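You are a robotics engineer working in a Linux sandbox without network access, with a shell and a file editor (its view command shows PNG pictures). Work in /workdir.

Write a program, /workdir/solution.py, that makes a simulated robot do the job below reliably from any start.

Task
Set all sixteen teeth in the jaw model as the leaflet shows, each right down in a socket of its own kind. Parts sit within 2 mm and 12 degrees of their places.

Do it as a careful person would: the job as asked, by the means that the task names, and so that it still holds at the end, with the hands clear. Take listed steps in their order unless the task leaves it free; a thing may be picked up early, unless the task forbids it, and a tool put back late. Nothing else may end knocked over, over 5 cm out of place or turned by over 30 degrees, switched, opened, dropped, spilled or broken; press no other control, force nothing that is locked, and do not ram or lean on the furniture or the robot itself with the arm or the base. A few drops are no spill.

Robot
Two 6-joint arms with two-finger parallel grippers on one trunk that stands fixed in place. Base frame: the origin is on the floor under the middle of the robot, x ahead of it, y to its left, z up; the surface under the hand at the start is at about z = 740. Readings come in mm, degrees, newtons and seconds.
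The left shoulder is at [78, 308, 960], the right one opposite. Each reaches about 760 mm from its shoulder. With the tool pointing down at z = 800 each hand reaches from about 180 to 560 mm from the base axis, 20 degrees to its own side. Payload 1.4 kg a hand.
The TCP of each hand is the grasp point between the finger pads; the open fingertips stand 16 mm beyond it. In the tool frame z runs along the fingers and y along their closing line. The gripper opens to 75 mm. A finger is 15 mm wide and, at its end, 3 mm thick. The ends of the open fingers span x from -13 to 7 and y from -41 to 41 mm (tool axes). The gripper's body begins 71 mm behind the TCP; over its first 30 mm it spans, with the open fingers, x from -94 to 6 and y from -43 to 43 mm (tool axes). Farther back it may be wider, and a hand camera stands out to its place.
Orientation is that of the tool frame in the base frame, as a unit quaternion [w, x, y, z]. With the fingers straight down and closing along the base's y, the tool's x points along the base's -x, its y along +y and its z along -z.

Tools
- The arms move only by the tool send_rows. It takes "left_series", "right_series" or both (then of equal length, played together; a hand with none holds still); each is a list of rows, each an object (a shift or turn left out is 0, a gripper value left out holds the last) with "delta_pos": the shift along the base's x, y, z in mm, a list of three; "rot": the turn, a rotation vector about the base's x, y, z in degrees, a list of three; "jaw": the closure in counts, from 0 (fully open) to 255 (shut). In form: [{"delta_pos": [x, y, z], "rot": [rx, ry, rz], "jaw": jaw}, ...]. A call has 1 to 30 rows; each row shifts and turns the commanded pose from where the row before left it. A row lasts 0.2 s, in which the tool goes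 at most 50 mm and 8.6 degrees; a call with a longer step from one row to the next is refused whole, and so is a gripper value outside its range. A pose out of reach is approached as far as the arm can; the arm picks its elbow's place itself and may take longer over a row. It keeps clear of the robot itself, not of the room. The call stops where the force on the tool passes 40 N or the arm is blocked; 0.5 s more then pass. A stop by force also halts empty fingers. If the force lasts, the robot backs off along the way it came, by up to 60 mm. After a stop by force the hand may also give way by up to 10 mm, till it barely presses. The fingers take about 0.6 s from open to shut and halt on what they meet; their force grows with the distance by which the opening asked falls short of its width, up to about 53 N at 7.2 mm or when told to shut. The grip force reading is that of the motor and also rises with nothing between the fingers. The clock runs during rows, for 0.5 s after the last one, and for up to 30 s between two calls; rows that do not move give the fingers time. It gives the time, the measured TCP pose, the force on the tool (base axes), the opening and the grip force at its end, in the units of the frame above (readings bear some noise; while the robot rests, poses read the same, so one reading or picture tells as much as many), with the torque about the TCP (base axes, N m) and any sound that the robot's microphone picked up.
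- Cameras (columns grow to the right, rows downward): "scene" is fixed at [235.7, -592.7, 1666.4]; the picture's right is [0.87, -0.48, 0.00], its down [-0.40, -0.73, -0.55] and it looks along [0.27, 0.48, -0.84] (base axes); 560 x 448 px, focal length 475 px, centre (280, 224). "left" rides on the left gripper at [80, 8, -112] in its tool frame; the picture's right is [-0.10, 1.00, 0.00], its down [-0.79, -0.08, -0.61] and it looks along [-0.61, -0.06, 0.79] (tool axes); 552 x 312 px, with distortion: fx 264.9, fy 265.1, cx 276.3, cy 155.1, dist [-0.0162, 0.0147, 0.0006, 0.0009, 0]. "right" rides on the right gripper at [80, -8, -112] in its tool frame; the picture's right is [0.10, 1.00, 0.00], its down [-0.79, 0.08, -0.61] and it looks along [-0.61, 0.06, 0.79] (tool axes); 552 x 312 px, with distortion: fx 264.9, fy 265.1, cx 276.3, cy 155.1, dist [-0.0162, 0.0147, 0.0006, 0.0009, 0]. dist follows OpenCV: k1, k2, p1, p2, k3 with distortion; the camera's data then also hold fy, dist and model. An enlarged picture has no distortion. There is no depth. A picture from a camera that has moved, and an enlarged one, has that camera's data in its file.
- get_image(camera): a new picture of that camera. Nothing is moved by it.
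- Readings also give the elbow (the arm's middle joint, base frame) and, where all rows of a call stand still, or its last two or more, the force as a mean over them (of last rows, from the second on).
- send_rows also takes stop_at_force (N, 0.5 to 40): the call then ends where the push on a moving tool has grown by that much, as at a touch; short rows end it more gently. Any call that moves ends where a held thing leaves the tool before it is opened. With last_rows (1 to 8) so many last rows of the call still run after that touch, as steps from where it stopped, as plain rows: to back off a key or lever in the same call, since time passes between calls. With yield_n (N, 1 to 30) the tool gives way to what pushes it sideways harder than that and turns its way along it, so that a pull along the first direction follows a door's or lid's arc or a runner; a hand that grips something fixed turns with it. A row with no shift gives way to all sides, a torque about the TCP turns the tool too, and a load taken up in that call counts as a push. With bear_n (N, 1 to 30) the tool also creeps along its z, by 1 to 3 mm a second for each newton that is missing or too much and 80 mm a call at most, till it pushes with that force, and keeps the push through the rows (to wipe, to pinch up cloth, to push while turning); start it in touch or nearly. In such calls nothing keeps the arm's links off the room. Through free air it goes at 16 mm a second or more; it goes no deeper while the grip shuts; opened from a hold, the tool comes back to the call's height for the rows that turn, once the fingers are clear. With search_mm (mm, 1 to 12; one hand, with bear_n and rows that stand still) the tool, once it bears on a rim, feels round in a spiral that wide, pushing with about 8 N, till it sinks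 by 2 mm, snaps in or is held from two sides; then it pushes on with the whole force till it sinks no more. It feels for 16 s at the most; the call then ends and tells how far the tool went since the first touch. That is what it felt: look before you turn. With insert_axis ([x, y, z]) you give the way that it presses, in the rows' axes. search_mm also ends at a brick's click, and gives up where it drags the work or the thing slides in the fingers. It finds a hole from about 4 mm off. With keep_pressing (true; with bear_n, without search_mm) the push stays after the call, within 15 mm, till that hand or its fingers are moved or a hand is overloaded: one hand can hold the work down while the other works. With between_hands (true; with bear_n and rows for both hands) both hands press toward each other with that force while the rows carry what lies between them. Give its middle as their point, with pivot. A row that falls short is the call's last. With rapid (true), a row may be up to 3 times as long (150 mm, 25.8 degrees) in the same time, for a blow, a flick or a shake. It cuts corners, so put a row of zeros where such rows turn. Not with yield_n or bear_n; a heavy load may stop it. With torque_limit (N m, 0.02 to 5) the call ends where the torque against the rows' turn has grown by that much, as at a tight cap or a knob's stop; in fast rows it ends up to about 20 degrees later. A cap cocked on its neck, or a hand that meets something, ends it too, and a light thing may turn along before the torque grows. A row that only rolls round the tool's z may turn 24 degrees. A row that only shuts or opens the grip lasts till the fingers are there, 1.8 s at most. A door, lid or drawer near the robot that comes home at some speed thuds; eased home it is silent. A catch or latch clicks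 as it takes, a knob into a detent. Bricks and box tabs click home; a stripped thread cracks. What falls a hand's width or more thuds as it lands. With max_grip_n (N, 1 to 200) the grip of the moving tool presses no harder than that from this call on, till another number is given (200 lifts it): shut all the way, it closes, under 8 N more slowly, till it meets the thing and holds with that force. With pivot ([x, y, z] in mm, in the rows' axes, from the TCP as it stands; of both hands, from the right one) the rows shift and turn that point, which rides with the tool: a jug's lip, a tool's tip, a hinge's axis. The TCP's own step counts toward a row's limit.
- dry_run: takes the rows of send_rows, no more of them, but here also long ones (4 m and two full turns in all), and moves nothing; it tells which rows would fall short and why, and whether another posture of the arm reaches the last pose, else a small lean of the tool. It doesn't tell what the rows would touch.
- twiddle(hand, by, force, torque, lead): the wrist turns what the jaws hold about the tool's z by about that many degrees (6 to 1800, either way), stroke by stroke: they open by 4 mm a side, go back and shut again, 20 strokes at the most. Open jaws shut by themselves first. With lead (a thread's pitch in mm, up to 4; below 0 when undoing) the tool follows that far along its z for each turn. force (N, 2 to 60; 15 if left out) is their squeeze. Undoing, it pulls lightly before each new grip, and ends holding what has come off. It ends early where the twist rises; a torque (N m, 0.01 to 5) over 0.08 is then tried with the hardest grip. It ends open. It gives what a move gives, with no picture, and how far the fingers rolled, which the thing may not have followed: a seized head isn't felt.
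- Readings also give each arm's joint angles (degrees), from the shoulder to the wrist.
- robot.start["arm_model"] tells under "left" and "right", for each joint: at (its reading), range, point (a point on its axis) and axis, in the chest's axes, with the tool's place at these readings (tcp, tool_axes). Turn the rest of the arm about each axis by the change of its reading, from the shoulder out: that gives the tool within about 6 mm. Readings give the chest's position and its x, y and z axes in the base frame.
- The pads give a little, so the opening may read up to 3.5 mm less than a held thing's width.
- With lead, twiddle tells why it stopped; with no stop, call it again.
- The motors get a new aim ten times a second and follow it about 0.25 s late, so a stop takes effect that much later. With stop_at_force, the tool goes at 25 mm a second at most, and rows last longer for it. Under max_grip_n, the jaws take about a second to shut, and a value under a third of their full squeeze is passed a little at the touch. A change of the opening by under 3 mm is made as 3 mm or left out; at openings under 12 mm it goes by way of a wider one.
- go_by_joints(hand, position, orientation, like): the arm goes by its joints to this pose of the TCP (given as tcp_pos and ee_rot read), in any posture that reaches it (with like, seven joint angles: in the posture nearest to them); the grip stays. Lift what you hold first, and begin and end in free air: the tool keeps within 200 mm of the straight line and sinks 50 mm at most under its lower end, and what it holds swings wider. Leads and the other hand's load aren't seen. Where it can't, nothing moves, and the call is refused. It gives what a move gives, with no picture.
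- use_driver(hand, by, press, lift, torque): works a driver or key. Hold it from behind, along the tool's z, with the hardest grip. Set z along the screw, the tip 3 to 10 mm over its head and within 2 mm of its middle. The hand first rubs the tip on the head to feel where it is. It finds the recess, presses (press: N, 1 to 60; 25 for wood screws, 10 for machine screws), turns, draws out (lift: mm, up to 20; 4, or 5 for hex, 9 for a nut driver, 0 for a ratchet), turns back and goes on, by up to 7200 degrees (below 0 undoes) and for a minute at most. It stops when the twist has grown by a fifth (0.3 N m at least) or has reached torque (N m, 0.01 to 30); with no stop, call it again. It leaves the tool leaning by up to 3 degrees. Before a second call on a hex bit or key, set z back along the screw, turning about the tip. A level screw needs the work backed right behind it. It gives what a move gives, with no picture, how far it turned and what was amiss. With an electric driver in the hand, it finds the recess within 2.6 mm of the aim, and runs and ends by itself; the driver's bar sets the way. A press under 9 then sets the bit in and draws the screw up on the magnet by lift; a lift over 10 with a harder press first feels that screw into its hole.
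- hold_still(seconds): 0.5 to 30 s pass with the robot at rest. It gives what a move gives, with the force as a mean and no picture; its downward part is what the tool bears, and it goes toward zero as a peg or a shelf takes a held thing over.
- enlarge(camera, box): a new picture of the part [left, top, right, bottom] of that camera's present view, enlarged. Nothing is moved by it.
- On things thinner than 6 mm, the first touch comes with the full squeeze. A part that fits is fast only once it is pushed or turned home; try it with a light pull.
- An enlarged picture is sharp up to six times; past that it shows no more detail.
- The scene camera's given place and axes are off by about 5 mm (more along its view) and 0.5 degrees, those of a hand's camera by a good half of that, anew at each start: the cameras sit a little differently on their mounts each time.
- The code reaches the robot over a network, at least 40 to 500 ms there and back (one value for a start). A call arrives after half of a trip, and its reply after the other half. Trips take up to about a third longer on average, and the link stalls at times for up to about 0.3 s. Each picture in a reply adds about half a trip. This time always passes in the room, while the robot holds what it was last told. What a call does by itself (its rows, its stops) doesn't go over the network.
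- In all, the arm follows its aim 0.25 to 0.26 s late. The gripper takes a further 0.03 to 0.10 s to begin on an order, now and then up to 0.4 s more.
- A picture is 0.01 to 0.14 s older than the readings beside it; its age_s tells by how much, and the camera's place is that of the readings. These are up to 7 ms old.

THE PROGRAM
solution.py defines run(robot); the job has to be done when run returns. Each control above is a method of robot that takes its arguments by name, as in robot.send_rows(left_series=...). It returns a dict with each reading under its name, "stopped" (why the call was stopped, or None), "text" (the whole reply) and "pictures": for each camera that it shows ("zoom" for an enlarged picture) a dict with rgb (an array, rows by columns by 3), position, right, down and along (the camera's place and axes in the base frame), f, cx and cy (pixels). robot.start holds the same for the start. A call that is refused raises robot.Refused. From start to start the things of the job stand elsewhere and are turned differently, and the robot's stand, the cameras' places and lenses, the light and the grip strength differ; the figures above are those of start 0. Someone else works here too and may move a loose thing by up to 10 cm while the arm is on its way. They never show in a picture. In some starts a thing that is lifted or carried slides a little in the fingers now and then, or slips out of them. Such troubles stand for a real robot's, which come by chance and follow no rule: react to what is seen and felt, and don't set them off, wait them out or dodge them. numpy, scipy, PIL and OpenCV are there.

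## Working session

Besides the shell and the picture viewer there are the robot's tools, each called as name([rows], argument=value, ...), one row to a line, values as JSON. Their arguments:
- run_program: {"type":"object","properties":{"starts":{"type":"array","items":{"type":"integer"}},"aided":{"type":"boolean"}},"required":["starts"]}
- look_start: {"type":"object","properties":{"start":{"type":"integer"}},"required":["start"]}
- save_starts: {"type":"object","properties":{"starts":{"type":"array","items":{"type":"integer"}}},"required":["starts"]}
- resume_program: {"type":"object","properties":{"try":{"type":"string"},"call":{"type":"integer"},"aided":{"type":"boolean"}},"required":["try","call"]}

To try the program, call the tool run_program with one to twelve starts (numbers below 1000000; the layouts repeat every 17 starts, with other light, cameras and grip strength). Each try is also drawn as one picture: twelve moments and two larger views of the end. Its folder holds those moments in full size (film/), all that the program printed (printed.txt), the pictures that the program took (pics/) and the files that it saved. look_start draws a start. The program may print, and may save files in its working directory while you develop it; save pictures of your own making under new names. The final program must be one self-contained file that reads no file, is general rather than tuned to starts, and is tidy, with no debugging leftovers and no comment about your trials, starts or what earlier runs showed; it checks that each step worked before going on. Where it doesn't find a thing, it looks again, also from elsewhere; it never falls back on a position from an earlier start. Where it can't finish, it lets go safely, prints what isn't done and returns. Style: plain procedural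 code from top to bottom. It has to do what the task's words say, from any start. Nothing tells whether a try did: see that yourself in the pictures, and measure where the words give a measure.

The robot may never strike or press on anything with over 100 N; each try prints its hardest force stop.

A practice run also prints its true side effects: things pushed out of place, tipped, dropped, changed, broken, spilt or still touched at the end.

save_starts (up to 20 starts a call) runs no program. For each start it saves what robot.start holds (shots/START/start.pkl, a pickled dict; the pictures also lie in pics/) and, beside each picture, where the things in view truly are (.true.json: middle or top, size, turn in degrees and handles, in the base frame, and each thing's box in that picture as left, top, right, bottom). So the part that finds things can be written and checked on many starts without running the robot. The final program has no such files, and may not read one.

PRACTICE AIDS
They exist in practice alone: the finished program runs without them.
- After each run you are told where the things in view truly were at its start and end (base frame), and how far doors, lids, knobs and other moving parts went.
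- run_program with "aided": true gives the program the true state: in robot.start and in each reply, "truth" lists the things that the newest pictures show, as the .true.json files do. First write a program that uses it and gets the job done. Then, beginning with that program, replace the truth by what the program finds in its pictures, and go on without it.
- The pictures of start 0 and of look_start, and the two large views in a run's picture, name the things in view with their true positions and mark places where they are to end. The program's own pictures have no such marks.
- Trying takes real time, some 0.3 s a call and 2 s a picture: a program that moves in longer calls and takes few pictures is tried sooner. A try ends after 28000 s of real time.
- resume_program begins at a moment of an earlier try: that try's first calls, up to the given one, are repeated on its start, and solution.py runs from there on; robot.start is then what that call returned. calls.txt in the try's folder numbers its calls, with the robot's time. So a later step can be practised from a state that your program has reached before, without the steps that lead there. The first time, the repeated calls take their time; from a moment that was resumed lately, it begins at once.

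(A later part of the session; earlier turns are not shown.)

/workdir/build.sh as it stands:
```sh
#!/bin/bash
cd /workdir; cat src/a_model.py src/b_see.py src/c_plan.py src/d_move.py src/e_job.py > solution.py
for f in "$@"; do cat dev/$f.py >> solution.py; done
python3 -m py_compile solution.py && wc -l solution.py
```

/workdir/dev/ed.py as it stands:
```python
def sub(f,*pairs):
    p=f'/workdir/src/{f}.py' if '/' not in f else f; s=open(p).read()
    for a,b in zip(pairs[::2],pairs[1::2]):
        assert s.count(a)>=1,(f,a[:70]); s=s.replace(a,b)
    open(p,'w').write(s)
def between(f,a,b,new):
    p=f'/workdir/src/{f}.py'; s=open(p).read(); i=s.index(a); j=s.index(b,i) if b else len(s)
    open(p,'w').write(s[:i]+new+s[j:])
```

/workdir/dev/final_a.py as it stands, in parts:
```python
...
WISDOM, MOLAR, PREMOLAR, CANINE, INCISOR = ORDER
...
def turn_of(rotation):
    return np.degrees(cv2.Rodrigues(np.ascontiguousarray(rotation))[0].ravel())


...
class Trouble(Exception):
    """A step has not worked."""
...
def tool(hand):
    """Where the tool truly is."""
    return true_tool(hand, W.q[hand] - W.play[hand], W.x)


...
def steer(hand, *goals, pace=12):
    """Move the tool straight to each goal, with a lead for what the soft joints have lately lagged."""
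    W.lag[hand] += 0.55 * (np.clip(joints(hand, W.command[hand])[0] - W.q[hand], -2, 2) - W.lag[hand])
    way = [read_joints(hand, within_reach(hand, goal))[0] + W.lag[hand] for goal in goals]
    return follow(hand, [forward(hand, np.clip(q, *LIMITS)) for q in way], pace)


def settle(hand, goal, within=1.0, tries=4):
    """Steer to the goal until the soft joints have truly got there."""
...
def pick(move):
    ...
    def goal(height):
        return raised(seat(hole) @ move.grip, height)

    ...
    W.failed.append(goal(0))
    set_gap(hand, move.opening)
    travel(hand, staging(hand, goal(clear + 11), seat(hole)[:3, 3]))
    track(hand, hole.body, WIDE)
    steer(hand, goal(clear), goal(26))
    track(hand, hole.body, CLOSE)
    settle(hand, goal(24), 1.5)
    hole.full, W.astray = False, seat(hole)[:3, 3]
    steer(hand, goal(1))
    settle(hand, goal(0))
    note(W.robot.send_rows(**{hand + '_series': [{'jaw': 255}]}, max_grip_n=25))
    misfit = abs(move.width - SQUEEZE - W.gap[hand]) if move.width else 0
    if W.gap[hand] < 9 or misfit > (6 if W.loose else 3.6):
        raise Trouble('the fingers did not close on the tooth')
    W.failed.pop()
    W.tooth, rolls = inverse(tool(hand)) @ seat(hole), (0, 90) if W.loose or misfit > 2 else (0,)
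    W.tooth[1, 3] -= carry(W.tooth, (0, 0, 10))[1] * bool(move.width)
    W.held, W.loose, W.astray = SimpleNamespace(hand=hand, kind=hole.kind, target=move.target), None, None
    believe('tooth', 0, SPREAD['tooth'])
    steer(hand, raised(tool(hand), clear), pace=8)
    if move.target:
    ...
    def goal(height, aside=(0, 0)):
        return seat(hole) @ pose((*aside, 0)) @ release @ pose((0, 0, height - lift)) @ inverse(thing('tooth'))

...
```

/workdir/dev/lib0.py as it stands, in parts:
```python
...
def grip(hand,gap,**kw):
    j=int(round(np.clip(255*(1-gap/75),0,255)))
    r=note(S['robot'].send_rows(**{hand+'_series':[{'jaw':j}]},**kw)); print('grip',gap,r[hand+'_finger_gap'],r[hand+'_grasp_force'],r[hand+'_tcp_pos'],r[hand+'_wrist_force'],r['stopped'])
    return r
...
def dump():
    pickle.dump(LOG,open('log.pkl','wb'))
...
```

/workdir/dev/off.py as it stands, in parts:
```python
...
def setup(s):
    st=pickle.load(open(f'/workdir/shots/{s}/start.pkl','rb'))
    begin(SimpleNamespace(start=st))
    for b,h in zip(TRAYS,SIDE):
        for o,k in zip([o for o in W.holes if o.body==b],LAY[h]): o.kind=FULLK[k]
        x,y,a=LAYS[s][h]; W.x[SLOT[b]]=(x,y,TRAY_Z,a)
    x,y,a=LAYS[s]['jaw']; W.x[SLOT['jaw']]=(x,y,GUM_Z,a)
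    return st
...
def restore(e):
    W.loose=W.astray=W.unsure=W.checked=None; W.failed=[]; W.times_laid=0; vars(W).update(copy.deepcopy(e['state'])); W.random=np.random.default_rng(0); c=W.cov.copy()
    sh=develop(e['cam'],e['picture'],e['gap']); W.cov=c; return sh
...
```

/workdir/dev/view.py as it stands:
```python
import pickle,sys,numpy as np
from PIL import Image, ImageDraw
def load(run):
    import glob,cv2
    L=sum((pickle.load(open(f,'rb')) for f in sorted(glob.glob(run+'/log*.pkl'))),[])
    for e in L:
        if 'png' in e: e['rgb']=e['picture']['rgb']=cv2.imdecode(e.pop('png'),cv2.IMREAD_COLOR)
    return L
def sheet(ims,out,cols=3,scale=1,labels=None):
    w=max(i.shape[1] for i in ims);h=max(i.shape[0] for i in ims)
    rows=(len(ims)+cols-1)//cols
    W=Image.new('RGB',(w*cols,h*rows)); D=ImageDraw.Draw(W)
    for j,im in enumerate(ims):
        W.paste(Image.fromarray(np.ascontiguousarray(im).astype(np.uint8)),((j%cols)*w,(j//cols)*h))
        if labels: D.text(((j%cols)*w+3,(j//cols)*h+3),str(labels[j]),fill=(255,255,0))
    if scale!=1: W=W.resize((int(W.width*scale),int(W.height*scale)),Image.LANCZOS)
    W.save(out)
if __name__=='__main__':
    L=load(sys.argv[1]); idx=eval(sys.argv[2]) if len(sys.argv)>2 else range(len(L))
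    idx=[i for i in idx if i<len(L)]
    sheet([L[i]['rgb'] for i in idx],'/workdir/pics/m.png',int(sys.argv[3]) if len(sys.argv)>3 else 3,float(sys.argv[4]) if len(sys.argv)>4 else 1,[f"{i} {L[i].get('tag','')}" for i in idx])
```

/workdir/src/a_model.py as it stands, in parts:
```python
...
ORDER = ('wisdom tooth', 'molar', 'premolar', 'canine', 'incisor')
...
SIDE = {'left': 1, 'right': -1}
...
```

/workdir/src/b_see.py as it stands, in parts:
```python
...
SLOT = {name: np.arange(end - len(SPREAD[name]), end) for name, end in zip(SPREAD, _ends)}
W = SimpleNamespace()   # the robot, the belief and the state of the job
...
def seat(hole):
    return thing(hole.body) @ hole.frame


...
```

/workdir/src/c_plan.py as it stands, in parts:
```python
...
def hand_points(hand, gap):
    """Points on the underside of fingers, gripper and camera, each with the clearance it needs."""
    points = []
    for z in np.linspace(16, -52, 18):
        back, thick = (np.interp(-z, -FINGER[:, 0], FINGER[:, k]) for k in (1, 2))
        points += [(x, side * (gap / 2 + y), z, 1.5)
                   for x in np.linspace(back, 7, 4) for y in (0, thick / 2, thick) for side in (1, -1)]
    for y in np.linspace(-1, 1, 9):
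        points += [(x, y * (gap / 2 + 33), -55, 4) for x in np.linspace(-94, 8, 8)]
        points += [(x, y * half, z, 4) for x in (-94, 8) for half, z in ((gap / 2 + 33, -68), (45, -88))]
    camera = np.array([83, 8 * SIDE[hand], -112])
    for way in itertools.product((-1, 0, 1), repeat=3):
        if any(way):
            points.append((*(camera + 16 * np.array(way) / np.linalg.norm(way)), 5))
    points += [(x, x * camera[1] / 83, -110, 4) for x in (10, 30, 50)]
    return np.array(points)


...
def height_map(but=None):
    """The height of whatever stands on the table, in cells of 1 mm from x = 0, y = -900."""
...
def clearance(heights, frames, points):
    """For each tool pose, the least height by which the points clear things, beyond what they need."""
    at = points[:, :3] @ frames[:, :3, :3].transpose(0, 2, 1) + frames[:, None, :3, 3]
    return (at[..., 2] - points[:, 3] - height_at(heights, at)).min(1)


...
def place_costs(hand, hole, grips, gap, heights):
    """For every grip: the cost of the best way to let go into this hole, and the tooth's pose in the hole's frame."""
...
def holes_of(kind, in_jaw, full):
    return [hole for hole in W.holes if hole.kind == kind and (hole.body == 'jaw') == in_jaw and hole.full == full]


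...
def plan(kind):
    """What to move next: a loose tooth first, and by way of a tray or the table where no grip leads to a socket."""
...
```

```bash
cd /workdir && grep -h "^END" runs/*/trace.txt | python3 -c "
import sys,ast,numpy as np
np.set_printoptions(suppress=True,linewidth=200,precision=1)
D=[ast.literal_eval(l[l.index('{'):]) for l in sys.stdin]
print(len(D)); 
D=[d for d in D if set(d)==set(D[-1]) and all(len(d[k])==len(D[-1][k]) for k in d)]
print(len(D))
for k in D[-1]: print(k, np.mean([d[k] for d in D],0), np.std([d[k] for d in D],0))
import pickle; pickle.dump(D,open('dev/ends.pkl','wb'))
"
```

```text
77
51
scene [0. 0. 0. 0. 0. 0.] [0. 0. 0. 0. 0. 0.]
tooth [-0.1  0.3 -0.1 -0.6 -0.6  0.3] [1.3 1.7 1.1 5.2 3.3 5.8]
jaw [493.   16.5 801.8  -0.3] [39.9 82.4  0.3 12. ]
tray 1 [501.5 123.9 776.1 -78.9] [ 61.1 285.3   0.2  21.8]
tray 2 [507.3 -93.7 776.1 -85.9] [ 50.  288.7   0.3  18.8]
left joints [-0.3  0.5  0.3  0.1 -0.3  1.1] [0.7 0.4 0.5 2.3 1.5 2.1]
left base [ 2.5  2.2  0.7  0.1 -0.4 -0. ] [7.2 3.1 1.7 0.1 0.3 0.1]
left camera [ 1.4 -1.  -0.4  0.2 -0.  -0.1] [1.7 1.3 2.7 0.2 0.1 0.2]
right joints [ 0.2  0.4  0.3 -0.4  0.3 -0.3] [0.6 0.3 0.5 2.  1.  1.4]
right base [ 2.1 -1.3  0.8 -0.1 -0.4  0. ] [5.  2.1 1.1 0.1 0.3 0.1]
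right camera [-1.4 -1.6  1.1  0.2  0.   0. ] [1.6 1.9 4.6 0.2 0.2 0.1]
left stretch [ 0.3  0.6 -0.4  0.8  1.5 -0.2 -0.   0.7 -0.8] [1.2 0.9 0.8 1.9 1.6 1.6 1.6 1.3 1.1]
right stretch [ 0.5 -0.3 -0.3  1.1 -0.9 -0.2 -0.1 -0.6 -1. ] [1.1 0.9 0.7 2.3 1.1 1.  1.5 1.5 1.9]
```

```bash
cd /workdir && cat > dev/t51.py <<'EOF'
import sys
exec(open('/workdir/dev/off.py').read())
from multiprocessing import Pool
old_hp = hand_points
D = pickle.load(open('/workdir/dev/ends.pkl','rb'))
def make(half):
    if not half: return old_hp
    def hp(hand, gap):
        p = old_hp(hand, gap)
        c = np.array([(83 + 16*np.cos(a), 8 * SIDE[hand] + y, -112 + 16*np.sin(a), 5) for a in np.radians(range(0,360,45)) for y in np.linspace(-half, half, 5)])
        return np.vstack([p[:-29], c, p[-3:]])
    return hp
def side(hand, frame, heights):
    return float(clearance(heights, frame[None], make(26)(hand, 30)[-43:-3])[0])
def job(a):
    global hand_points
    s, e, r = a
    hand_points = make(r)
    setup(s)
    rng = np.random.default_rng(100*s+e)
    d = D[-1-e] if s == 4 and e < 2 else D[rng.integers(len(D))]
    for k in d:
        if k.startswith(('left','right')): W.x[SLOT[k]] = d[k]
    out = []
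    for kind in ORDER:
        for n in range(10):
            if not holes_of(kind, True, False): break
            m = plan(kind)
            if not m:
                out.append((kind, None)); break
            f = seat(m.source) @ m.grip
            d1 = side(m.hand, f, height_map(m.source))
            m.source.full = False
            cost, rel = place_costs(m.hand, m.target, m.grip[None], np.array([m.width]), height_map())
            d2 = side(m.hand, seat(m.target) @ rel[0] @ m.grip, height_map())
            m.target.full = True
            out.append((kind[:3], m.hand[0]+m.source.body[-1]+m.target.body[:1], round(float(m.cost), 1), int(np.degrees(np.arccos(-f[2, 2]))), int(d1), int(d2)))
    return s, e, r, out
if __name__ == '__main__':
    rs = eval(sys.argv[1])
    with Pool(2) as p:
        for s, e, r, out in p.imap(job, [(s, e, r) for s in range(17) for e in range(int(sys.argv[2])) for r in rs]):
            odd=[o for o in out if o[1] is None or o[2] > 9 or min(o[4:]) < -3 or o[1][2] != 'j']
            if odd: print(s, e, r, len(out), odd, flush=True)
EOF
OMP_NUM_THREADS=1 OPENBLAS_NUM_THREADS=1 timeout 570 python3 dev/t51.py "[0,26]" 3
```

```text
0 0 0 16 [('wis', 'l2j', 3.0, 59, 16, -15)]
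0 2 0 16 [('pre', 'l1j', 5.0, 51, -8, 68)]
3 0 0 16 [('pre', 'l1j', 1.9, 50, -6, 69)]
3 1 0 16 [('mol', 'l1j', 1.8, 59, 16, -15)]
3 2 0 16 [('mol', 'l1j', 1.9, 59, 16, -15)]
6 0 0 16 [('wis', 'r2j', 5.6, 45, 2, -199)]
6 1 0 16 [('wis', 'r2j', 5.6, 45, 2, -199)]
6 2 0 16 [('wis', 'r1j', 2.9, 57, 23, -8)]
9 0 0 16 [('wis', 'l1j', 1.6, 51, -22, 7)]
9 1 0 16 [('wis', 'l1j', 1.6, 51, -22, 7)]
9 2 0 16 [('wis', 'l1j', 2.2, 51, -22, 7)]
10 0 0 16 [('wis', 'l1j', 5.2, 51, -10, 10), ('pre', 'l1j', 2.4, 50, -6, 69)]
10 1 0 16 [('wis', 'l1j', 5.5, 51, -10, 10)]
10 2 0 16 [('wis', 'l1j', 4.9, 51, -10, 10)]
13 0 0 16 [('mol', 'l2j', 1.7, 57, 10, -8), ('pre', 'r2j', 1.8, 50, -6, 69)]
13 1 0 16 [('mol', 'l2j', 1.9, 57, 10, -8)]
13 2 0 16 [('mol', 'l2j', 1.7, 57, 10, -8), ('pre', 'r2j', 1.8, 50, -6, 69)]
```

```bash
cd /workdir && cp -r src dev/src_v4 && python3 - <<'EOF'
exec(open('/workdir/dev/ed.py').read())
sub('c_plan', """    for way in itertools.product((-1, 0, 1), repeat=3):
        if any(way):
            points.append((*(camera + 16 * np.array(way) / np.linalg.norm(way)), 5))
""", """    for angle, y in itertools.product(np.radians(range(0, 360, 45)), np.linspace(-26, 26, 5)):
        points.append((*(camera + [16 * np.cos(angle), y, 16 * np.sin(angle)]), 5))
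""")
EOF
sed -n 36,56p runs/027_start170004/trace.txt | cut -c1-200
grep -n -A12 "PICK.*right tray 1" runs/027_start3404/trace.txt | cut -c1-200
python3 - <<'EOF'
import glob,re,numpy as np
R=[]
for f in sorted(glob.glob('/workdir/runs/0[12]*/trace.txt')):
    if f.split('/')[-2][:3]<'014': continue
    L=open(f).read().split('\n'); inpick=False
    for l in L:
        if l.startswith('PICK'): inpick=True; head=l; npic=0
        elif inpick and 'pic ' in l: npic+=1
        elif inpick and 'steer' in l and npic==2:
            v=[np.array(x.split(),float) for x in re.findall(r'\[([^\],]*)\]',l)[:2]]
            if v[0][2]<-17: R.append((round(float(-v[1][2]),1),f.split('/')[-2],head[:60])); inpick=False
R.sort(); print(len(R)); print(np.percentile([r[0] for r in R],[1,50,90,99])); [print(r) for r in R[-12:]]
EOF
```

```text
      steer [-1.07 -3.2  -7.08] -> [-0.57 -0.77  1.17] rot [ 0.22  0.22 -0.11] F [-4.8, -1.8, -1.1] gap 26.0 t 103.4
      steer [-0.57 -0.77  1.17] -> [-0.25 -0.45  1.78] rot [-0.17  0.01 -0.12] F [0.2, 1.2, -0.1] gap 26.0 t 104.2
      steer [  3.22  -1.6  -27.99] -> [ 0.45 -0.73 -2.97] rot [-0.19  0.14 -0.02] F [-0.4, -0.9, -0.2] gap 26.0 t 106.0
      steer [ 0.  0. 42.] -> [1.1  1.12 7.97] rot [ 0.3  -0.61  0.02] F [-0.3, 0.0, -1.2] gap 33.0 t 108.9
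  INSERT [0.3s call 61] jaw#15:wis
   pic 24 refresh share 0.94/109 att  jaw moved [-0.32  0.03  0.49]
  CHECK_SEAT [0.0s call 62] jaw#15:wis True
  PLAN [0.3s call 62] 
PICK call 62 t 108.9 right tray 1#19:wis -> jaw#7:wis grip rot [158.19  -0.   -85.89] open 37 cost 3.7 seat [471.64 140.68 775.97] axis [0. 0. 1.] -> [670.43  26.33 802.01]
   pic 25 refresh share 0.66/361 att  tray 1 moved [-1.33  0.54  2.37]
      steer [ -0.09  93.44 -29.97] -> [ 0.35  0.99 -0.77] rot [-0.28  0.28 -0.25] F [-0.3, -1.5, 0.6] gap 37.0 t 121.3
   pic 26 refresh share 0.69/528 att  tray 1 moved [-1.64 -0.02  1.1 ]
      steer [ 0.4   2.44 -1.89] -> [-1.24  1.38 -1.58] rot [-0.08  0.15 -0.07] F [-1.4, -1.6, 1.7] gap 37.0 t 122.4
      steer [-1.24  1.38 -1.58] -> [-0.7  -0.05 -1.17] rot [-0.08  0.15 -0.06] F [1.1, 0.7, 1.6] gap 37.0 t 123.2
      steer [ -0.7   -0.05 -24.17] -> [ -5.57  -1.07 -23.29] rot [-0.28  0.64  1.4 ] F [-2.8, -2.3, 8.7] gap 37.0 t 124.3
      steer [ -5.57  -1.07 -24.29] -> [ -7.1   -1.32 -24.  ] rot [-0.4   0.88  1.79] F [-2.1, -1.6, 13.0] gap 37.0 t 125.1
      steer [ -7.1   -1.32 -24.  ] -> [ -7.06  -1.57 -23.59] rot [-0.29  0.99  1.77] F [-4.5, -3.7, 14.3] gap 37.0 t 126.0
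      steer [ -7.06  -1.57 -23.59] -> [ -7.14  -1.48 -23.49] rot [-0.29  0.99  1.75] F [-6.0, -4.0, 14.7] gap 37.0 t 126.8
      steer [ -7.14  -1.48 -23.49] -> [ -7.12  -1.54 -23.45] rot [-0.2   1.04  1.81] F [-1.4, -2.4, 15.5] gap 37.0 t 127.6
      steer [ 0.  0. 66.] -> [ 5.94 -1.52 25.27] rot [-0.09 -0.41 -2.61] F [1.0, 0.2, -1.0] gap 10.0 t 133.5
  BACK_OFF [0.0s call 78] 
44:PICK call 62 t 121.3 right tray 1#19:wis -> jaw#7:wis grip rot [158.19  -0.   -85.89] open 37 cost 3.7 seat [473.73 134.46 775.96] axis [0. 0. 1.] -> [672.11  16.42 802.  ]
45-   pic 25 refresh share 0.67/393 att  tray 1 moved [1.31 1.4  1.96]
46-      steer [  2.04  91.69 -31.88] -> [-0.28 -0.18 -4.65] rot [-0.17  0.33 -0.14] F [1.1, -0.6, 0.4] gap 36.7 t 131.7
47-   pic 26 refresh share 0.69/546 att  tray 1 moved [-1.13 -0.42  1.95]
48-      steer [-0.6   0.77 -4.97] -> [ 1.6  -0.74 -0.16] rot [ 0.24 -0.2  -0.17] F [-1.4, -1.2, 0.5] gap 36.7 t 133.2
49-      steer [ 1.6  -0.74 -0.16] -> [-0.88 -1.87 -0.97] rot [-0.48  0.38  0.03] F [4.5, 3.2, -0.4] gap 36.7 t 134.5
50-      steer [-0.88 -1.87 -0.97] -> [ 0.55 -0.89  1.42] rot [-0.3   0.06 -0.07] F [0.0, 0.4, -0.2] gap 36.7 t 135.5
51-      steer [  0.55  -0.89 -21.58] -> [ 1.33  0.44 -0.06] rot [ 0.28 -0.31 -0.07] F [-1.6, -0.8, 2.2] gap 36.7 t 136.7
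52-      steer [ 1.33  0.44 -1.06] -> [0.79 0.2  0.34] rot [ 0.24 -0.35 -0.02] F [-4.0, -2.7, 1.4] gap 36.7 t 137.7
53-      steer [ 0.  0. 44.] -> [ 2.18  1.82 10.49] rot [ 0.5  -0.53  0.03] F [-0.1, 0.0, -0.7] gap 25.9 t 141.3
54-   pic 27 see_held share 0.70/103 att  held moved [-0.53  0.33  0.55] x [-0.39  0.25  0.56  1.66  0.71 -0.  ]
55-  PLACE cost [2.34] at [ 0.  0. 13.] rot [  0.  -0. 180.] gap 25.9
56-   pic 28 refresh share 0.84/224 att  jaw moved [-1.39 -1.79 -1.11]
648
[-1.553  0.7    3.93   9.259]
(7.6, '023_start5', 'PICK call 608 t 1140.2 right tray 2#29:inc -> jaw#1:inc grip')
(7.7, '021_start5', 'PICK call 87 t 152.1 left tray 1#21:mol -> jaw#6:mol grip ro')
(8.5, '023_start5', 'PICK call 807 t 1611.3 right loose(root 27.7) -> None grip r')
(8.6, '017_start77777', 'PICK call 288 t 495.6 left tray 1#20:can -> jaw#10:can grip ')
(9.1, '023_start2', 'PICK call 208 t 395.9 left tray 1#21:mol -> jaw#5:mol grip r')
(9.4, '014_start1001', 'PICK call 236 t 409.2 left tray 1#23:pre -> jaw#3:pre [ 0 27')
(9.4, '019_start11', 'PICK call 221 t 380.3 left tray 2#25:mol -> jaw#6:mol grip r')
(9.8, '014_start1001', 'PICK call 309 t 527.4 left tray 1#20:can -> jaw#2:can [ 0 27')
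(9.9, '023_start5', 'PICK call 865 t 1717.3 right loose(root 27.7) -> None grip r')
(11.2, '020_start11', 'PICK call 142 t 231.7 left tray 2#25:mol -> jaw#14:mol grip ')
(12.1, '020_start0', 'PICK call 601 t 1283.6 right loose(root 27.7) -> jaw#2:can g')
(23.3, '027_start170004', 'PICK call 62 t 108.9 right tray 1#19:wis -> jaw#7:wis grip r')
```

```bash
cd /workdir && python3 - <<'EOF'
exec(open('/workdir/dev/ed.py').read())
sub('e_job', """    steer(hand, goal(1))
    settle(hand, goal(0))
""", """    steer(hand, goal(1))
    if tool(hand)[2, 3] - goal(0)[2, 3] > 16:
        raise Trouble('the hand does not get down to the tooth')
    settle(hand, goal(0))
""")
EOF
cat > dev/t52.py <<'EOF'
exec(open('/workdir/dev/off.py').read())
for run in ('027_start170004','027_start3404'):
    L=load('/workdir/runs/'+run); restore(L[24]); t=time.process_time(); m=plan(WISDOM)
    print(m.hand,m.source.body,m.cost,turn_of(m.grip[:3,:3]),time.process_time()-t)
EOF
python3 dev/t52.py; ./build.sh; diff solution.py dev/final_a.py; python3 -c "
for s in (6804,340004,6800,6803,6806,6808,6809,6810,6813,6814): print(s,s%17)"
```

```text
left tray 1 5.574836230867055 [  0. 135.   0.] 0.3568526299999999
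left tray 1 5.964508371172821 [  0. 135.   0.] 0.34372449000000005
1466 solution.py
528,529c528,530
<     for angle, y in itertools.product(np.radians(range(0, 360, 45)), np.linspace(-26, 26, 5)):
<         points.append((*(camera + [16 * np.cos(angle), y, 16 * np.sin(angle)]), 5))
---
>     for way in itertools.product((-1, 0, 1), repeat=3):
>         if any(way):
>             points.append((*(camera + 16 * np.array(way) / np.linalg.norm(way)), 5))
1310,1311d1310
<     if tool(hand)[2, 3] - goal(0)[2, 3] > 16:
<         raise Trouble('the hand does not get down to the tooth')
6804 4
340004 4
6800 0
6803 3
6806 6
6808 8
6809 9
6810 10
6813 13
6814 14
```

run_program(starts=[6804,340004,6800,6803,6806,6808,6809,6810,6813,6814])

```text
start 6804: the program ran to its end; ended at 1045 s after 537 calls; force stops 0; side effects: none; picture: runs/029_start6804/film.png
truly, at the start (base frame, mm): incisor tooth middle [497.0, -406.0, 776.0], turned -85.0 degrees; incisor tooth middle [477.0, 252.0, 776.0], turned -92.0 degrees; incisor tooth middle [541.0, 192.0, 776.0], turned -92.0 degrees; incisor tooth middle [558.0, -342.0, 776.0], turned -85.0 degrees; canine tooth middle [544.0, 308.0, 778.0], turned -92.0 degrees; canine tooth middle [503.0, -464.0, 778.0], turned -85.0 degrees; premolar tooth middle [475.0, 194.0, 774.0], turned -92.0 degrees; premolar tooth middle [487.0, -291.0, 774.0], turned -85.0 degrees; premolar tooth middle [563.0, -400.0, 774.0], turned -85.0 degrees; premolar tooth middle [539.0, 134.0, 774.0], turned -92.0 degrees; molar tooth middle [478.0, 310.0, 773.0], turned -92.0 degrees; molar tooth middle [568.0, -458.0, 773.0], turned -85.0 degrees; molar tooth middle [492.0, -348.0, 773.0], turned -85.0 degrees; molar tooth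 middle [543.0, 250.0, 773.0], turned -92.0 degrees; wisdom tooth middle [553.0, -285.0, 772.0], turned -85.0 degrees; wisdom tooth middle [473.0, 136.0, 772.0], turned -92.0 degrees
truly, at the end (base frame, mm): incisor tooth middle [500.0, -48.0, 802.0], turned 76.0 degrees; incisor tooth middle [501.0, -90.0, 802.0], turned -71.0 degrees; incisor tooth middle [498.0, -69.0, 802.0], turned -88.0 degrees; incisor tooth middle [508.0, -29.0, 802.0], turned 59.0 degrees; canine tooth middle [513.0, -109.0, 804.0], turned 136.0 degrees; canine tooth middle [524.0, -13.0, 804.0], turned 32.0 degrees; premolar tooth middle [546.0, -3.0, 800.0], turned -161.0 degrees; premolar tooth middle [533.0, -124.0, 800.0], turned -32.0 degrees; premolar tooth middle [554.0, -136.0, 800.0], turned -26.0 degrees; premolar tooth middle [569.0, 5.0, 800.0], turned 14.0 degrees; molar tooth middle [599.0, 10.0, 799.0], turned -171.0 degrees; molar tooth middle [617.0, -161.0, 799.0], turned -19.0 degrees; molar tooth middle [582.0, -148.0, 799.0], turned -21.0 degrees; molar tooth middle [636.0, 16.0, 799.0], turned 7.0 degrees; wisdom tooth middle [649.0, -172.0, 798.0], turned -18.0 degrees; wisdom tooth middle [669.0, 20.0, 798.0], turned 6.0 degrees
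premolar: the tooth slipped from the fingers
All sixteen teeth are set.

start 340004: the program ran to its end; ended at 848 s after 462 calls; force stops 0; side effects: none; picture: runs/029_start340004/film.png
truly, at the start (base frame, mm): incisor tooth middle [497.0, -406.0, 776.0], turned -85.0 degrees; incisor tooth middle [476.0, 252.0, 776.0], turned -92.0 degrees; incisor tooth middle [541.0, 192.0, 776.0], turned -92.0 degrees; incisor tooth middle [558.0, -342.0, 776.0], turned -85.0 degrees; canine tooth middle [544.0, 308.0, 778.0], turned -92.0 degrees; canine tooth middle [503.0, -464.0, 778.0], turned -85.0 degrees; premolar tooth middle [475.0, 194.0, 774.0], turned -92.0 degrees; premolar tooth middle [487.0, -290.0, 774.0], turned -85.0 degrees; premolar tooth middle [563.0, -400.0, 774.0], turned -85.0 degrees; premolar tooth middle [539.0, 134.0, 774.0], turned -92.0 degrees; molar tooth middle [478.0, 310.0, 773.0], turned -92.0 degrees; molar tooth middle [568.0, -458.0, 773.0], turned -85.0 degrees; molar tooth middle [492.0, -348.0, 773.0], turned -85.0 degrees; molar tooth middle [542.0, 250.0, 773.0], turned -92.0 degrees; wisdom tooth middle [553.0, -284.0, 772.0], turned -85.0 degrees; wisdom tooth middle [473.0, 136.0, 772.0], turned -92.0 degrees
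truly, at the end (base frame, mm): incisor tooth middle [500.0, -48.0, 802.0], turned 76.0 degrees; incisor tooth middle [501.0, -89.0, 802.0], turned -70.0 degrees; incisor tooth middle [497.0, -69.0, 802.0], turned -89.0 degrees; incisor tooth middle [508.0, -29.0, 802.0], turned 59.0 degrees; canine tooth middle [514.0, -109.0, 804.0], turned 136.0 degrees; canine tooth middle [524.0, -13.0, 804.0], turned 32.0 degrees; premolar tooth middle [546.0, -2.0, 800.0], turned 20.0 degrees; premolar tooth middle [534.0, -123.0, 800.0], turned -32.0 degrees; premolar tooth middle [554.0, -136.0, 800.0], turned -27.0 degrees; premolar tooth middle [569.0, 5.0, 800.0], turned 13.0 degrees; molar tooth middle [599.0, 11.0, 799.0], turned -171.0 degrees; molar tooth middle [617.0, -161.0, 799.0], turned -19.0 degrees; molar tooth middle [583.0, -147.0, 799.0], turned -21.0 degrees; molar tooth middle [636.0, 16.0, 799.0], turned 7.0 degrees; wisdom tooth middle [649.0, -171.0, 798.0], turned -22.0 degrees; wisdom tooth middle [669.0, 20.0, 798.0], turned 4.0 degrees
All sixteen teeth are set.

start 6800: the program ran to its end; ended at 866 s after 428 calls; force stops 0; side effects: none; picture: runs/029_start6800/film.png
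truly, at the start (base frame, mm): incisor tooth middle [396.0, -395.0, 776.0], turned -74.0 degrees; incisor tooth middle [567.0, 264.0, 776.0], turned -91.0 degrees; incisor tooth middle [632.0, 204.0, 776.0], turned -91.0 degrees; incisor tooth middle [443.0, -321.0, 776.0], turned -74.0 degrees; canine tooth middle [635.0, 320.0, 778.0], turned -91.0 degrees; canine tooth middle [413.0, -451.0, 778.0], turned -74.0 degrees; premolar tooth middle [566.0, 206.0, 774.0], turned -91.0 degrees; premolar tooth middle [363.0, -284.0, 774.0], turned -74.0 degrees; premolar tooth middle [460.0, -376.0, 774.0], turned -74.0 degrees; premolar tooth middle [630.0, 146.0, 774.0], turned -91.0 degrees; molar tooth middle [569.0, 322.0, 773.0], turned -91.0 degrees; molar tooth middle [476.0, -432.0, 773.0], turned -74.0 degrees; molar tooth middle [380.0, -339.0, 773.0], turned -74.0 degrees; molar tooth middle [633.0, 262.0, 773.0], turned -91.0 degrees; wisdom tooth middle [427.0, -265.0, 772.0], turned -74.0 degrees; wisdom tooth middle [564.0, 148.0, 772.0], turned -91.0 degrees
truly, at the end (base frame, mm): incisor tooth middle [504.0, -73.0, 802.0], turned 91.0 degrees; incisor tooth middle [507.0, -94.0, 802.0], turned -72.0 degrees; incisor tooth middle [506.0, -53.0, 802.0], turned -105.0 degrees; incisor tooth middle [515.0, -34.0, 802.0], turned 57.0 degrees; canine tooth middle [531.0, -18.0, 804.0], turned -150.0 degrees; canine tooth middle [519.0, -114.0, 804.0], turned -45.0 degrees; premolar tooth middle [577.0, -1.0, 800.0], turned 12.0 degrees; premolar tooth middle [554.0, -8.0, 800.0], turned 18.0 degrees; premolar tooth middle [559.0, -142.0, 800.0], turned -28.0 degrees; premolar tooth middle [538.0, -129.0, 800.0], turned -34.0 degrees; molar tooth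 middle [644.0, 8.0, 799.0], turned -175.0 degrees; molar tooth middle [621.0, -168.0, 799.0], turned -20.0 degrees; molar tooth middle [587.0, -154.0, 799.0], turned -23.0 degrees; molar tooth middle [607.0, 4.0, 799.0], turned -171.0 degrees; wisdom tooth middle [677.0, 11.0, 798.0], turned 5.0 degrees; wisdom tooth middle [653.0, -179.0, 798.0], turned -20.0 degrees
All sixteen teeth are set.

start 6803: the program ran to its end; ended at 820 s after 453 calls; force stops 0; side effects: none; picture: runs/029_start6803/film.png
truly, at the start (base frame, mm): incisor tooth middle [341.0, -401.0, 776.0], turned -116.0 degrees; incisor tooth middle [545.0, 179.0, 776.0], turned -72.0 degrees; incisor tooth middle [625.0, 143.0, 776.0], turned -72.0 degrees; incisor tooth middle [426.0, -378.0, 776.0], turned -116.0 degrees; canine tooth middle [590.0, 254.0, 778.0], turned -72.0 degrees; canine tooth middle [316.0, -453.0, 778.0], turned -116.0 degrees; premolar tooth middle [563.0, 123.0, 774.0], turned -72.0 degrees; premolar tooth middle [392.0, -297.0, 774.0], turned -116.0 degrees; premolar tooth middle [401.0, -430.0, 774.0], turned -116.0 degrees; premolar tooth middle [643.0, 88.0, 774.0], turned -72.0 degrees; molar tooth middle [527.0, 234.0, 773.0], turned -72.0 degrees; molar tooth middle [375.0, -482.0, 773.0], turned -116.0 degrees; molar tooth middle [367.0, -349.0, 773.0], turned -116.0 degrees; molar tooth middle [608.0, 199.0, 773.0], turned -72.0 degrees; wisdom tooth middle [452.0, -326.0, 772.0], turned -116.0 degrees; wisdom tooth middle [580.0, 68.0, 772.0], turned -72.0 degrees
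truly, at the end (base frame, mm): incisor tooth middle [492.0, -103.0, 802.0], turned 69.0 degrees; incisor tooth middle [488.0, -144.0, 802.0], turned -78.0 degrees; incisor tooth middle [487.0, -123.0, 802.0], turned -96.0 degrees; incisor tooth middle [502.0, -85.0, 802.0], turned -129.0 degrees; canine tooth middle [498.0, -165.0, 804.0], turned -52.0 degrees; canine tooth middle [520.0, -71.0, 804.0], turned -156.0 degrees; premolar tooth middle [568.0, -60.0, 800.0], turned 6.0 degrees; premolar tooth middle [515.0, -182.0, 800.0], turned 141.0 degrees; premolar tooth middle [534.0, -197.0, 800.0], turned 146.0 degrees; premolar tooth middle [544.0, -64.0, 800.0], turned 13.0 degrees; molar tooth middle [635.0, -57.0, 799.0], turned -1.0 degrees; molar tooth middle [593.0, -229.0, 799.0], turned -27.0 degrees; molar tooth middle [560.0, -212.0, 799.0], turned 151.0 degrees; molar tooth middle [598.0, -57.0, 799.0], turned 2.0 degrees; wisdom tooth middle [669.0, -58.0, 798.0], turned 179.0 degrees; wisdom tooth middle [623.0, -244.0, 798.0], turned -26.0 degrees
All sixteen teeth are set.

start 6806: the program ran to its end; ended at 1182 s after 552 calls; force stops 0; side effects: none; picture: runs/029_start6806/film.png
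truly, at the start (base frame, mm): incisor tooth middle [485.0, -255.0, 776.0], turned -90.0 degrees; incisor tooth middle [436.0, 394.0, 776.0], turned -113.0 degrees; incisor tooth middle [473.0, 314.0, 776.0], turned -113.0 degrees; incisor tooth middle [551.0, -197.0, 776.0], turned -90.0 degrees; canine tooth middle [520.0, 421.0, 778.0], turned -113.0 degrees; canine tooth middle [485.0, -313.0, 778.0], turned -90.0 degrees; premolar tooth middle [413.0, 341.0, 774.0], turned -113.0 degrees; premolar tooth middle [485.0, -139.0, 774.0], turned -90.0 degrees; premolar tooth middle [551.0, -255.0, 774.0], turned -90.0 degrees; premolar tooth middle [450.0, 261.0, 774.0], turned -113.0 degrees; molar tooth middle [459.0, 447.0, 773.0], turned -113.0 degrees; molar tooth middle [551.0, -313.0, 773.0], turned -90.0 degrees; molar tooth middle [485.0, -197.0, 773.0], turned -90.0 degrees; molar tooth middle [496.0, 368.0, 773.0], turned -113.0 degrees; wisdom tooth middle [551.0, -139.0, 772.0], turned -90.0 degrees; wisdom tooth middle [390.0, 287.0, 772.0], turned -113.0 degrees
truly, at the end (base frame, mm): incisor tooth middle [509.0, 90.0, 802.0], turned -110.0 degrees; incisor tooth middle [507.0, 48.0, 802.0], turned 102.0 degrees; incisor tooth middle [514.0, 29.0, 802.0], turned 120.0 degrees; incisor tooth middle [505.0, 69.0, 802.0], turned -93.0 degrees; canine tooth middle [530.0, 12.0, 804.0], turned 147.0 degrees; canine tooth middle [522.0, 109.0, 804.0], turned 43.0 degrees; premolar tooth middle [542.0, 123.0, 800.0], turned -149.0 degrees; premolar tooth middle [575.0, -7.0, 800.0], turned 165.0 degrees; premolar tooth middle [552.0, 1.0, 800.0], turned 159.0 degrees; premolar tooth middle [563.0, 135.0, 800.0], turned -155.0 degrees; molar tooth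 middle [591.0, 146.0, 799.0], turned -161.0 degrees; molar tooth middle [605.0, -13.0, 799.0], turned 168.0 degrees; molar tooth middle [641.0, -19.0, 799.0], turned 170.0 degrees; molar tooth middle [626.0, 158.0, 799.0], turned -162.0 degrees; wisdom tooth middle [658.0, 168.0, 798.0], turned 17.0 degrees; wisdom tooth middle [674.0, -23.0, 798.0], turned 172.0 degrees
wisdom tooth: the tray 2 does not look as expected
molar: the tooth is not right down in its socket
molar: the tooth does not look as expected
All sixteen teeth are set.

start 6808: the program ran to its end; ended at 899 s after 450 calls; force stops 0; side effects: none; picture: runs/029_start6808/film.png
truly, at the start (base frame, mm): incisor tooth middle [323.0, -346.0, 776.0], turned -101.0 degrees; incisor tooth middle [458.0, 281.0, 776.0], turned -102.0 degrees; incisor tooth middle [510.0, 210.0, 776.0], turned -102.0 degrees; incisor tooth middle [398.0, -301.0, 776.0], turned -101.0 degrees; canine tooth middle [534.0, 324.0, 778.0], turned -102.0 degrees; canine tooth middle [312.0, -403.0, 778.0], turned -101.0 degrees; premolar tooth middle [445.0, 224.0, 774.0], turned -102.0 degrees; premolar tooth middle [344.0, -232.0, 774.0], turned -101.0 degrees; premolar tooth middle [388.0, -358.0, 774.0], turned -101.0 degrees; premolar tooth middle [498.0, 153.0, 774.0], turned -102.0 degrees; molar tooth middle [470.0, 337.0, 773.0], turned -102.0 degrees; molar tooth middle [377.0, -415.0, 773.0], turned -101.0 degrees; molar tooth middle [334.0, -289.0, 773.0], turned -101.0 degrees; molar tooth middle [522.0, 267.0, 773.0], turned -102.0 degrees; wisdom tooth middle [409.0, -244.0, 772.0], turned -101.0 degrees; wisdom tooth middle [433.0, 167.0, 772.0], turned -102.0 degrees
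truly, at the end (base frame, mm): incisor tooth middle [496.0, -31.0, 802.0], turned -125.0 degrees; incisor tooth middle [484.0, -71.0, 802.0], turned 88.0 degrees; incisor tooth middle [486.0, -91.0, 802.0], turned 106.0 degrees; incisor tooth middle [487.0, -50.0, 802.0], turned -107.0 degrees; canine tooth middle [498.0, -112.0, 804.0], turned 133.0 degrees; canine tooth middle [514.0, -16.0, 804.0], turned -152.0 degrees; premolar tooth middle [560.0, -1.0, 800.0], turned -170.0 degrees; premolar tooth middle [517.0, -128.0, 800.0], turned 144.0 degrees; premolar tooth middle [537.0, -140.0, 800.0], turned -29.0 degrees; premolar tooth middle [536.0, -7.0, 800.0], turned 17.0 degrees; molar tooth middle [627.0, 6.0, 799.0], turned -176.0 degrees; molar tooth middle [598.0, -169.0, 799.0], turned -22.0 degrees; molar tooth middle [564.0, -154.0, 799.0], turned -24.0 degrees; molar tooth middle [590.0, 3.0, 799.0], turned -174.0 degrees; wisdom tooth middle [629.0, -181.0, 798.0], turned 159.0 degrees; wisdom tooth middle [660.0, 8.0, 798.0], turned 2.0 degrees
wisdom tooth: the tray 1 does not look as expected
All sixteen teeth are set.

start 6809: the program ran to its end; ended at 913 s after 419 calls; force stops 0; side effects: none; picture: runs/029_start6809/film.png
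truly, at the start (base frame, mm): incisor tooth middle [430.0, -217.0, 776.0], turned -109.0 degrees; incisor tooth middle [522.0, 427.0, 776.0], turned -97.0 degrees; incisor tooth middle [580.0, 361.0, 776.0], turned -97.0 degrees; incisor tooth middle [511.0, -183.0, 776.0], turned -109.0 degrees; canine tooth middle [595.0, 476.0, 778.0], turned -97.0 degrees; canine tooth middle [411.0, -272.0, 778.0], turned -109.0 degrees; premolar tooth middle [514.0, 370.0, 774.0], turned -97.0 degrees; premolar tooth middle [467.0, -107.0, 774.0], turned -109.0 degrees; premolar tooth middle [492.0, -238.0, 774.0], turned -109.0 degrees; premolar tooth middle [572.0, 304.0, 774.0], turned -97.0 degrees; molar tooth middle [529.0, 485.0, 773.0], turned -97.0 degrees; molar tooth middle [474.0, -293.0, 773.0], turned -109.0 degrees; molar tooth middle [448.0, -162.0, 773.0], turned -109.0 degrees; molar tooth middle [587.0, 419.0, 773.0], turned -97.0 degrees; wisdom tooth middle [529.0, -128.0, 772.0], turned -109.0 degrees; yellow filler cap middle [221.0, 718.0, 748.0], turned 10.0 degrees
truly, at the end (base frame, mm): incisor tooth middle [493.0, 127.0, 802.0], turned -104.0 degrees; incisor tooth middle [495.0, 85.0, 802.0], turned 108.0 degrees; incisor tooth middle [504.0, 67.0, 802.0], turned 126.0 degrees; incisor tooth middle [492.0, 106.0, 802.0], turned -88.0 degrees; canine tooth middle [521.0, 52.0, 804.0], turned 152.0 degrees; canine tooth middle [505.0, 147.0, 804.0], turned -132.0 degrees; premolar tooth middle [524.0, 163.0, 800.0], turned -144.0 degrees; premolar tooth middle [568.0, 37.0, 800.0], turned 171.0 degrees; premolar tooth middle [544.0, 43.0, 800.0], turned 163.0 degrees; premolar tooth middle [544.0, 177.0, 800.0], turned -150.0 degrees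; molar tooth middle [571.0, 190.0, 799.0], turned -155.0 degrees; molar tooth middle [598.0, 33.0, 799.0], turned 175.0 degrees; molar tooth middle [635.0, 31.0, 799.0], turned -3.0 degrees; molar tooth middle [605.0, 206.0, 799.0], turned -157.0 degrees; wisdom tooth middle [635.0, 219.0, 798.0], turned -157.0 degrees; wisdom tooth middle [668.0, 29.0, 798.0], turned 177.0 degrees
All sixteen teeth are set.

start 6810: the program ran to its end; ended at 718 s after 431 calls; force stops 0; side effects: none; picture: runs/029_start6810/film.png
truly, at the start (base frame, mm): incisor tooth middle [467.0, -342.0, 776.0], turned -122.0 degrees; incisor tooth middle [524.0, 291.0, 776.0], turned -85.0 degrees; incisor tooth middle [595.0, 239.0, 776.0], turned -85.0 degrees; incisor tooth middle [554.0, -328.0, 776.0], turned -122.0 degrees; canine tooth middle [585.0, 355.0, 778.0], turned -85.0 degrees; canine tooth middle [437.0, -391.0, 778.0], turned -122.0 degrees; premolar tooth middle [529.0, 234.0, 774.0], turned -85.0 degrees; premolar tooth middle [529.0, -243.0, 774.0], turned -122.0 degrees; premolar tooth middle [523.0, -377.0, 774.0], turned -122.0 degrees; molar tooth middle [520.0, 349.0, 773.0], turned -85.0 degrees; molar tooth middle [492.0, -426.0, 773.0], turned -122.0 degrees; molar tooth middle [498.0, -293.0, 773.0], turned -122.0 degrees; molar tooth middle [590.0, 297.0, 773.0], turned -85.0 degrees; wisdom tooth middle [585.0, -279.0, 772.0], turned -122.0 degrees; wisdom tooth middle [534.0, 176.0, 772.0], turned -85.0 degrees; yellow filler cap middle [421.0, 624.0, 748.0], turned -6.0 degrees
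truly, at the end (base frame, mm): incisor tooth middle [511.0, -38.0, 802.0], turned -103.0 degrees; incisor tooth middle [512.0, -80.0, 802.0], turned -72.0 degrees; incisor tooth middle [509.0, -59.0, 802.0], turned -88.0 degrees; incisor tooth middle [518.0, -19.0, 802.0], turned -122.0 degrees; canine tooth middle [535.0, -3.0, 804.0], turned -149.0 degrees; canine tooth middle [524.0, -99.0, 804.0], turned 136.0 degrees; premolar tooth middle [557.0, 7.0, 800.0], turned 20.0 degrees; premolar tooth middle [544.0, -114.0, 800.0], turned 147.0 degrees; premolar tooth middle [565.0, -126.0, 800.0], turned 154.0 degrees; premolar tooth middle [580.0, 14.0, 800.0], turned 14.0 degrees; molar tooth middle [610.0, 20.0, 799.0], turned -171.0 degrees; molar tooth middle [627.0, -151.0, 799.0], turned 161.0 degrees; molar tooth middle [593.0, -138.0, 799.0], turned 158.0 degrees; molar tooth middle [646.0, 26.0, 799.0], turned 6.0 degrees; wisdom tooth middle [659.0, -162.0, 798.0], turned 161.0 degrees; wisdom tooth middle [680.0, 29.0, 798.0], turned 6.0 degrees
All sixteen teeth are set.

start 6813: the program ran to its end; ended at 708 s after 430 calls; force stops 0; side effects: none; picture: runs/029_start6813/film.png
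truly, at the start (base frame, mm): incisor tooth middle [497.0, -208.0, 776.0], turned -96.0 degrees; incisor tooth middle [455.0, 466.0, 776.0], turned -88.0 degrees; incisor tooth middle [523.0, 410.0, 776.0], turned -88.0 degrees; incisor tooth middle [569.0, -157.0, 776.0], turned -96.0 degrees; canine tooth middle [519.0, 526.0, 778.0], turned -88.0 degrees; canine tooth middle [491.0, -265.0, 778.0], turned -96.0 degrees; premolar tooth middle [457.0, 408.0, 774.0], turned -88.0 degrees; premolar tooth middle [509.0, -92.0, 774.0], turned -96.0 degrees; premolar tooth middle [563.0, -214.0, 774.0], turned -96.0 degrees; premolar tooth middle [525.0, 352.0, 774.0], turned -88.0 degrees; molar tooth middle [453.0, 524.0, 773.0], turned -88.0 degrees; molar tooth middle [557.0, -272.0, 773.0], turned -96.0 degrees; molar tooth middle [503.0, -150.0, 773.0], turned -96.0 degrees; molar tooth middle [521.0, 468.0, 773.0], turned -88.0 degrees; wisdom tooth middle [574.0, -99.0, 772.0], turned -96.0 degrees; wisdom tooth middle [459.0, 350.0, 772.0], turned -88.0 degrees
truly, at the end (base frame, mm): incisor tooth middle [498.0, 134.0, 802.0], turned -84.0 degrees; incisor tooth middle [503.0, 113.0, 802.0], turned 110.0 degrees; incisor tooth middle [514.0, 95.0, 802.0], turned 128.0 degrees; incisor tooth middle [499.0, 154.0, 802.0], turned -101.0 degrees; canine tooth middle [532.0, 81.0, 804.0], turned 156.0 degrees; canine tooth middle [509.0, 175.0, 804.0], turned -128.0 degrees; premolar tooth middle [555.0, 74.0, 800.0], turned 167.0 degrees; premolar tooth middle [526.0, 193.0, 800.0], turned -140.0 degrees; premolar tooth middle [579.0, 70.0, 800.0], turned 174.0 degrees; premolar tooth middle [545.0, 207.0, 800.0], turned -146.0 degrees; molar tooth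 middle [604.0, 240.0, 799.0], turned -153.0 degrees; molar tooth middle [609.0, 68.0, 799.0], turned 179.0 degrees; molar tooth middle [571.0, 223.0, 799.0], turned 29.0 degrees; molar tooth middle [647.0, 68.0, 799.0], turned -180.0 degrees; wisdom tooth middle [634.0, 255.0, 798.0], turned -153.0 degrees; wisdom tooth middle [680.0, 69.0, 798.0], turned -179.0 degrees
All sixteen teeth are set.

start 6814: the program ran to its end; ended at 780 s after 434 calls; force stops 0; side effects: none; picture: runs/029_start6814/film.png
truly, at the start (base frame, mm): incisor tooth middle [432.0, -387.0, 776.0], turned -124.0 degrees; incisor tooth middle [548.0, 217.0, 776.0], turned -83.0 degrees; incisor tooth middle [620.0, 167.0, 776.0], turned -83.0 degrees; incisor tooth middle [519.0, -376.0, 776.0], turned -124.0 degrees; canine tooth middle [607.0, 283.0, 778.0], turned -83.0 degrees; canine tooth middle [399.0, -435.0, 778.0], turned -124.0 degrees; premolar tooth middle [555.0, 160.0, 774.0], turned -83.0 degrees; premolar tooth middle [497.0, -291.0, 774.0], turned -124.0 degrees; premolar tooth middle [486.0, -424.0, 774.0], turned -124.0 degrees; premolar tooth middle [627.0, 110.0, 774.0], turned -83.0 degrees; molar tooth middle [541.0, 275.0, 773.0], turned -83.0 degrees; molar tooth middle [454.0, -472.0, 773.0], turned -124.0 degrees; molar tooth middle [464.0, -339.0, 773.0], turned -124.0 degrees; molar tooth middle [613.0, 225.0, 773.0], turned -83.0 degrees; wisdom tooth middle [551.0, -328.0, 772.0], turned -124.0 degrees; wisdom tooth middle [561.0, 102.0, 772.0], turned -83.0 degrees
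truly, at the end (base frame, mm): incisor tooth middle [498.0, -69.0, 802.0], turned -110.0 degrees; incisor tooth middle [494.0, -110.0, 802.0], turned -77.0 degrees; incisor tooth middle [493.0, -89.0, 802.0], turned -94.0 degrees; incisor tooth middle [507.0, -50.0, 802.0], turned -127.0 degrees; canine tooth middle [505.0, -130.0, 804.0], turned -50.0 degrees; canine tooth middle [525.0, -36.0, 804.0], turned -154.0 degrees; premolar tooth middle [572.0, -23.0, 800.0], turned 8.0 degrees; premolar tooth middle [543.0, -161.0, 800.0], turned 148.0 degrees; premolar tooth middle [523.0, -147.0, 800.0], turned 141.0 degrees; premolar tooth middle [549.0, -28.0, 800.0], turned 14.0 degrees; molar tooth middle [639.0, -19.0, 799.0], turned 0.0 degrees; molar tooth middle [602.0, -192.0, 799.0], turned 155.0 degrees; molar tooth middle [570.0, -176.0, 799.0], turned 152.0 degrees; molar tooth middle [602.0, -20.0, 799.0], turned 3.0 degrees; wisdom tooth middle [633.0, -207.0, 798.0], turned 155.0 degrees; wisdom tooth middle [673.0, -18.0, 798.0], turned 1.0 degrees
All sixteen teeth are set.
```

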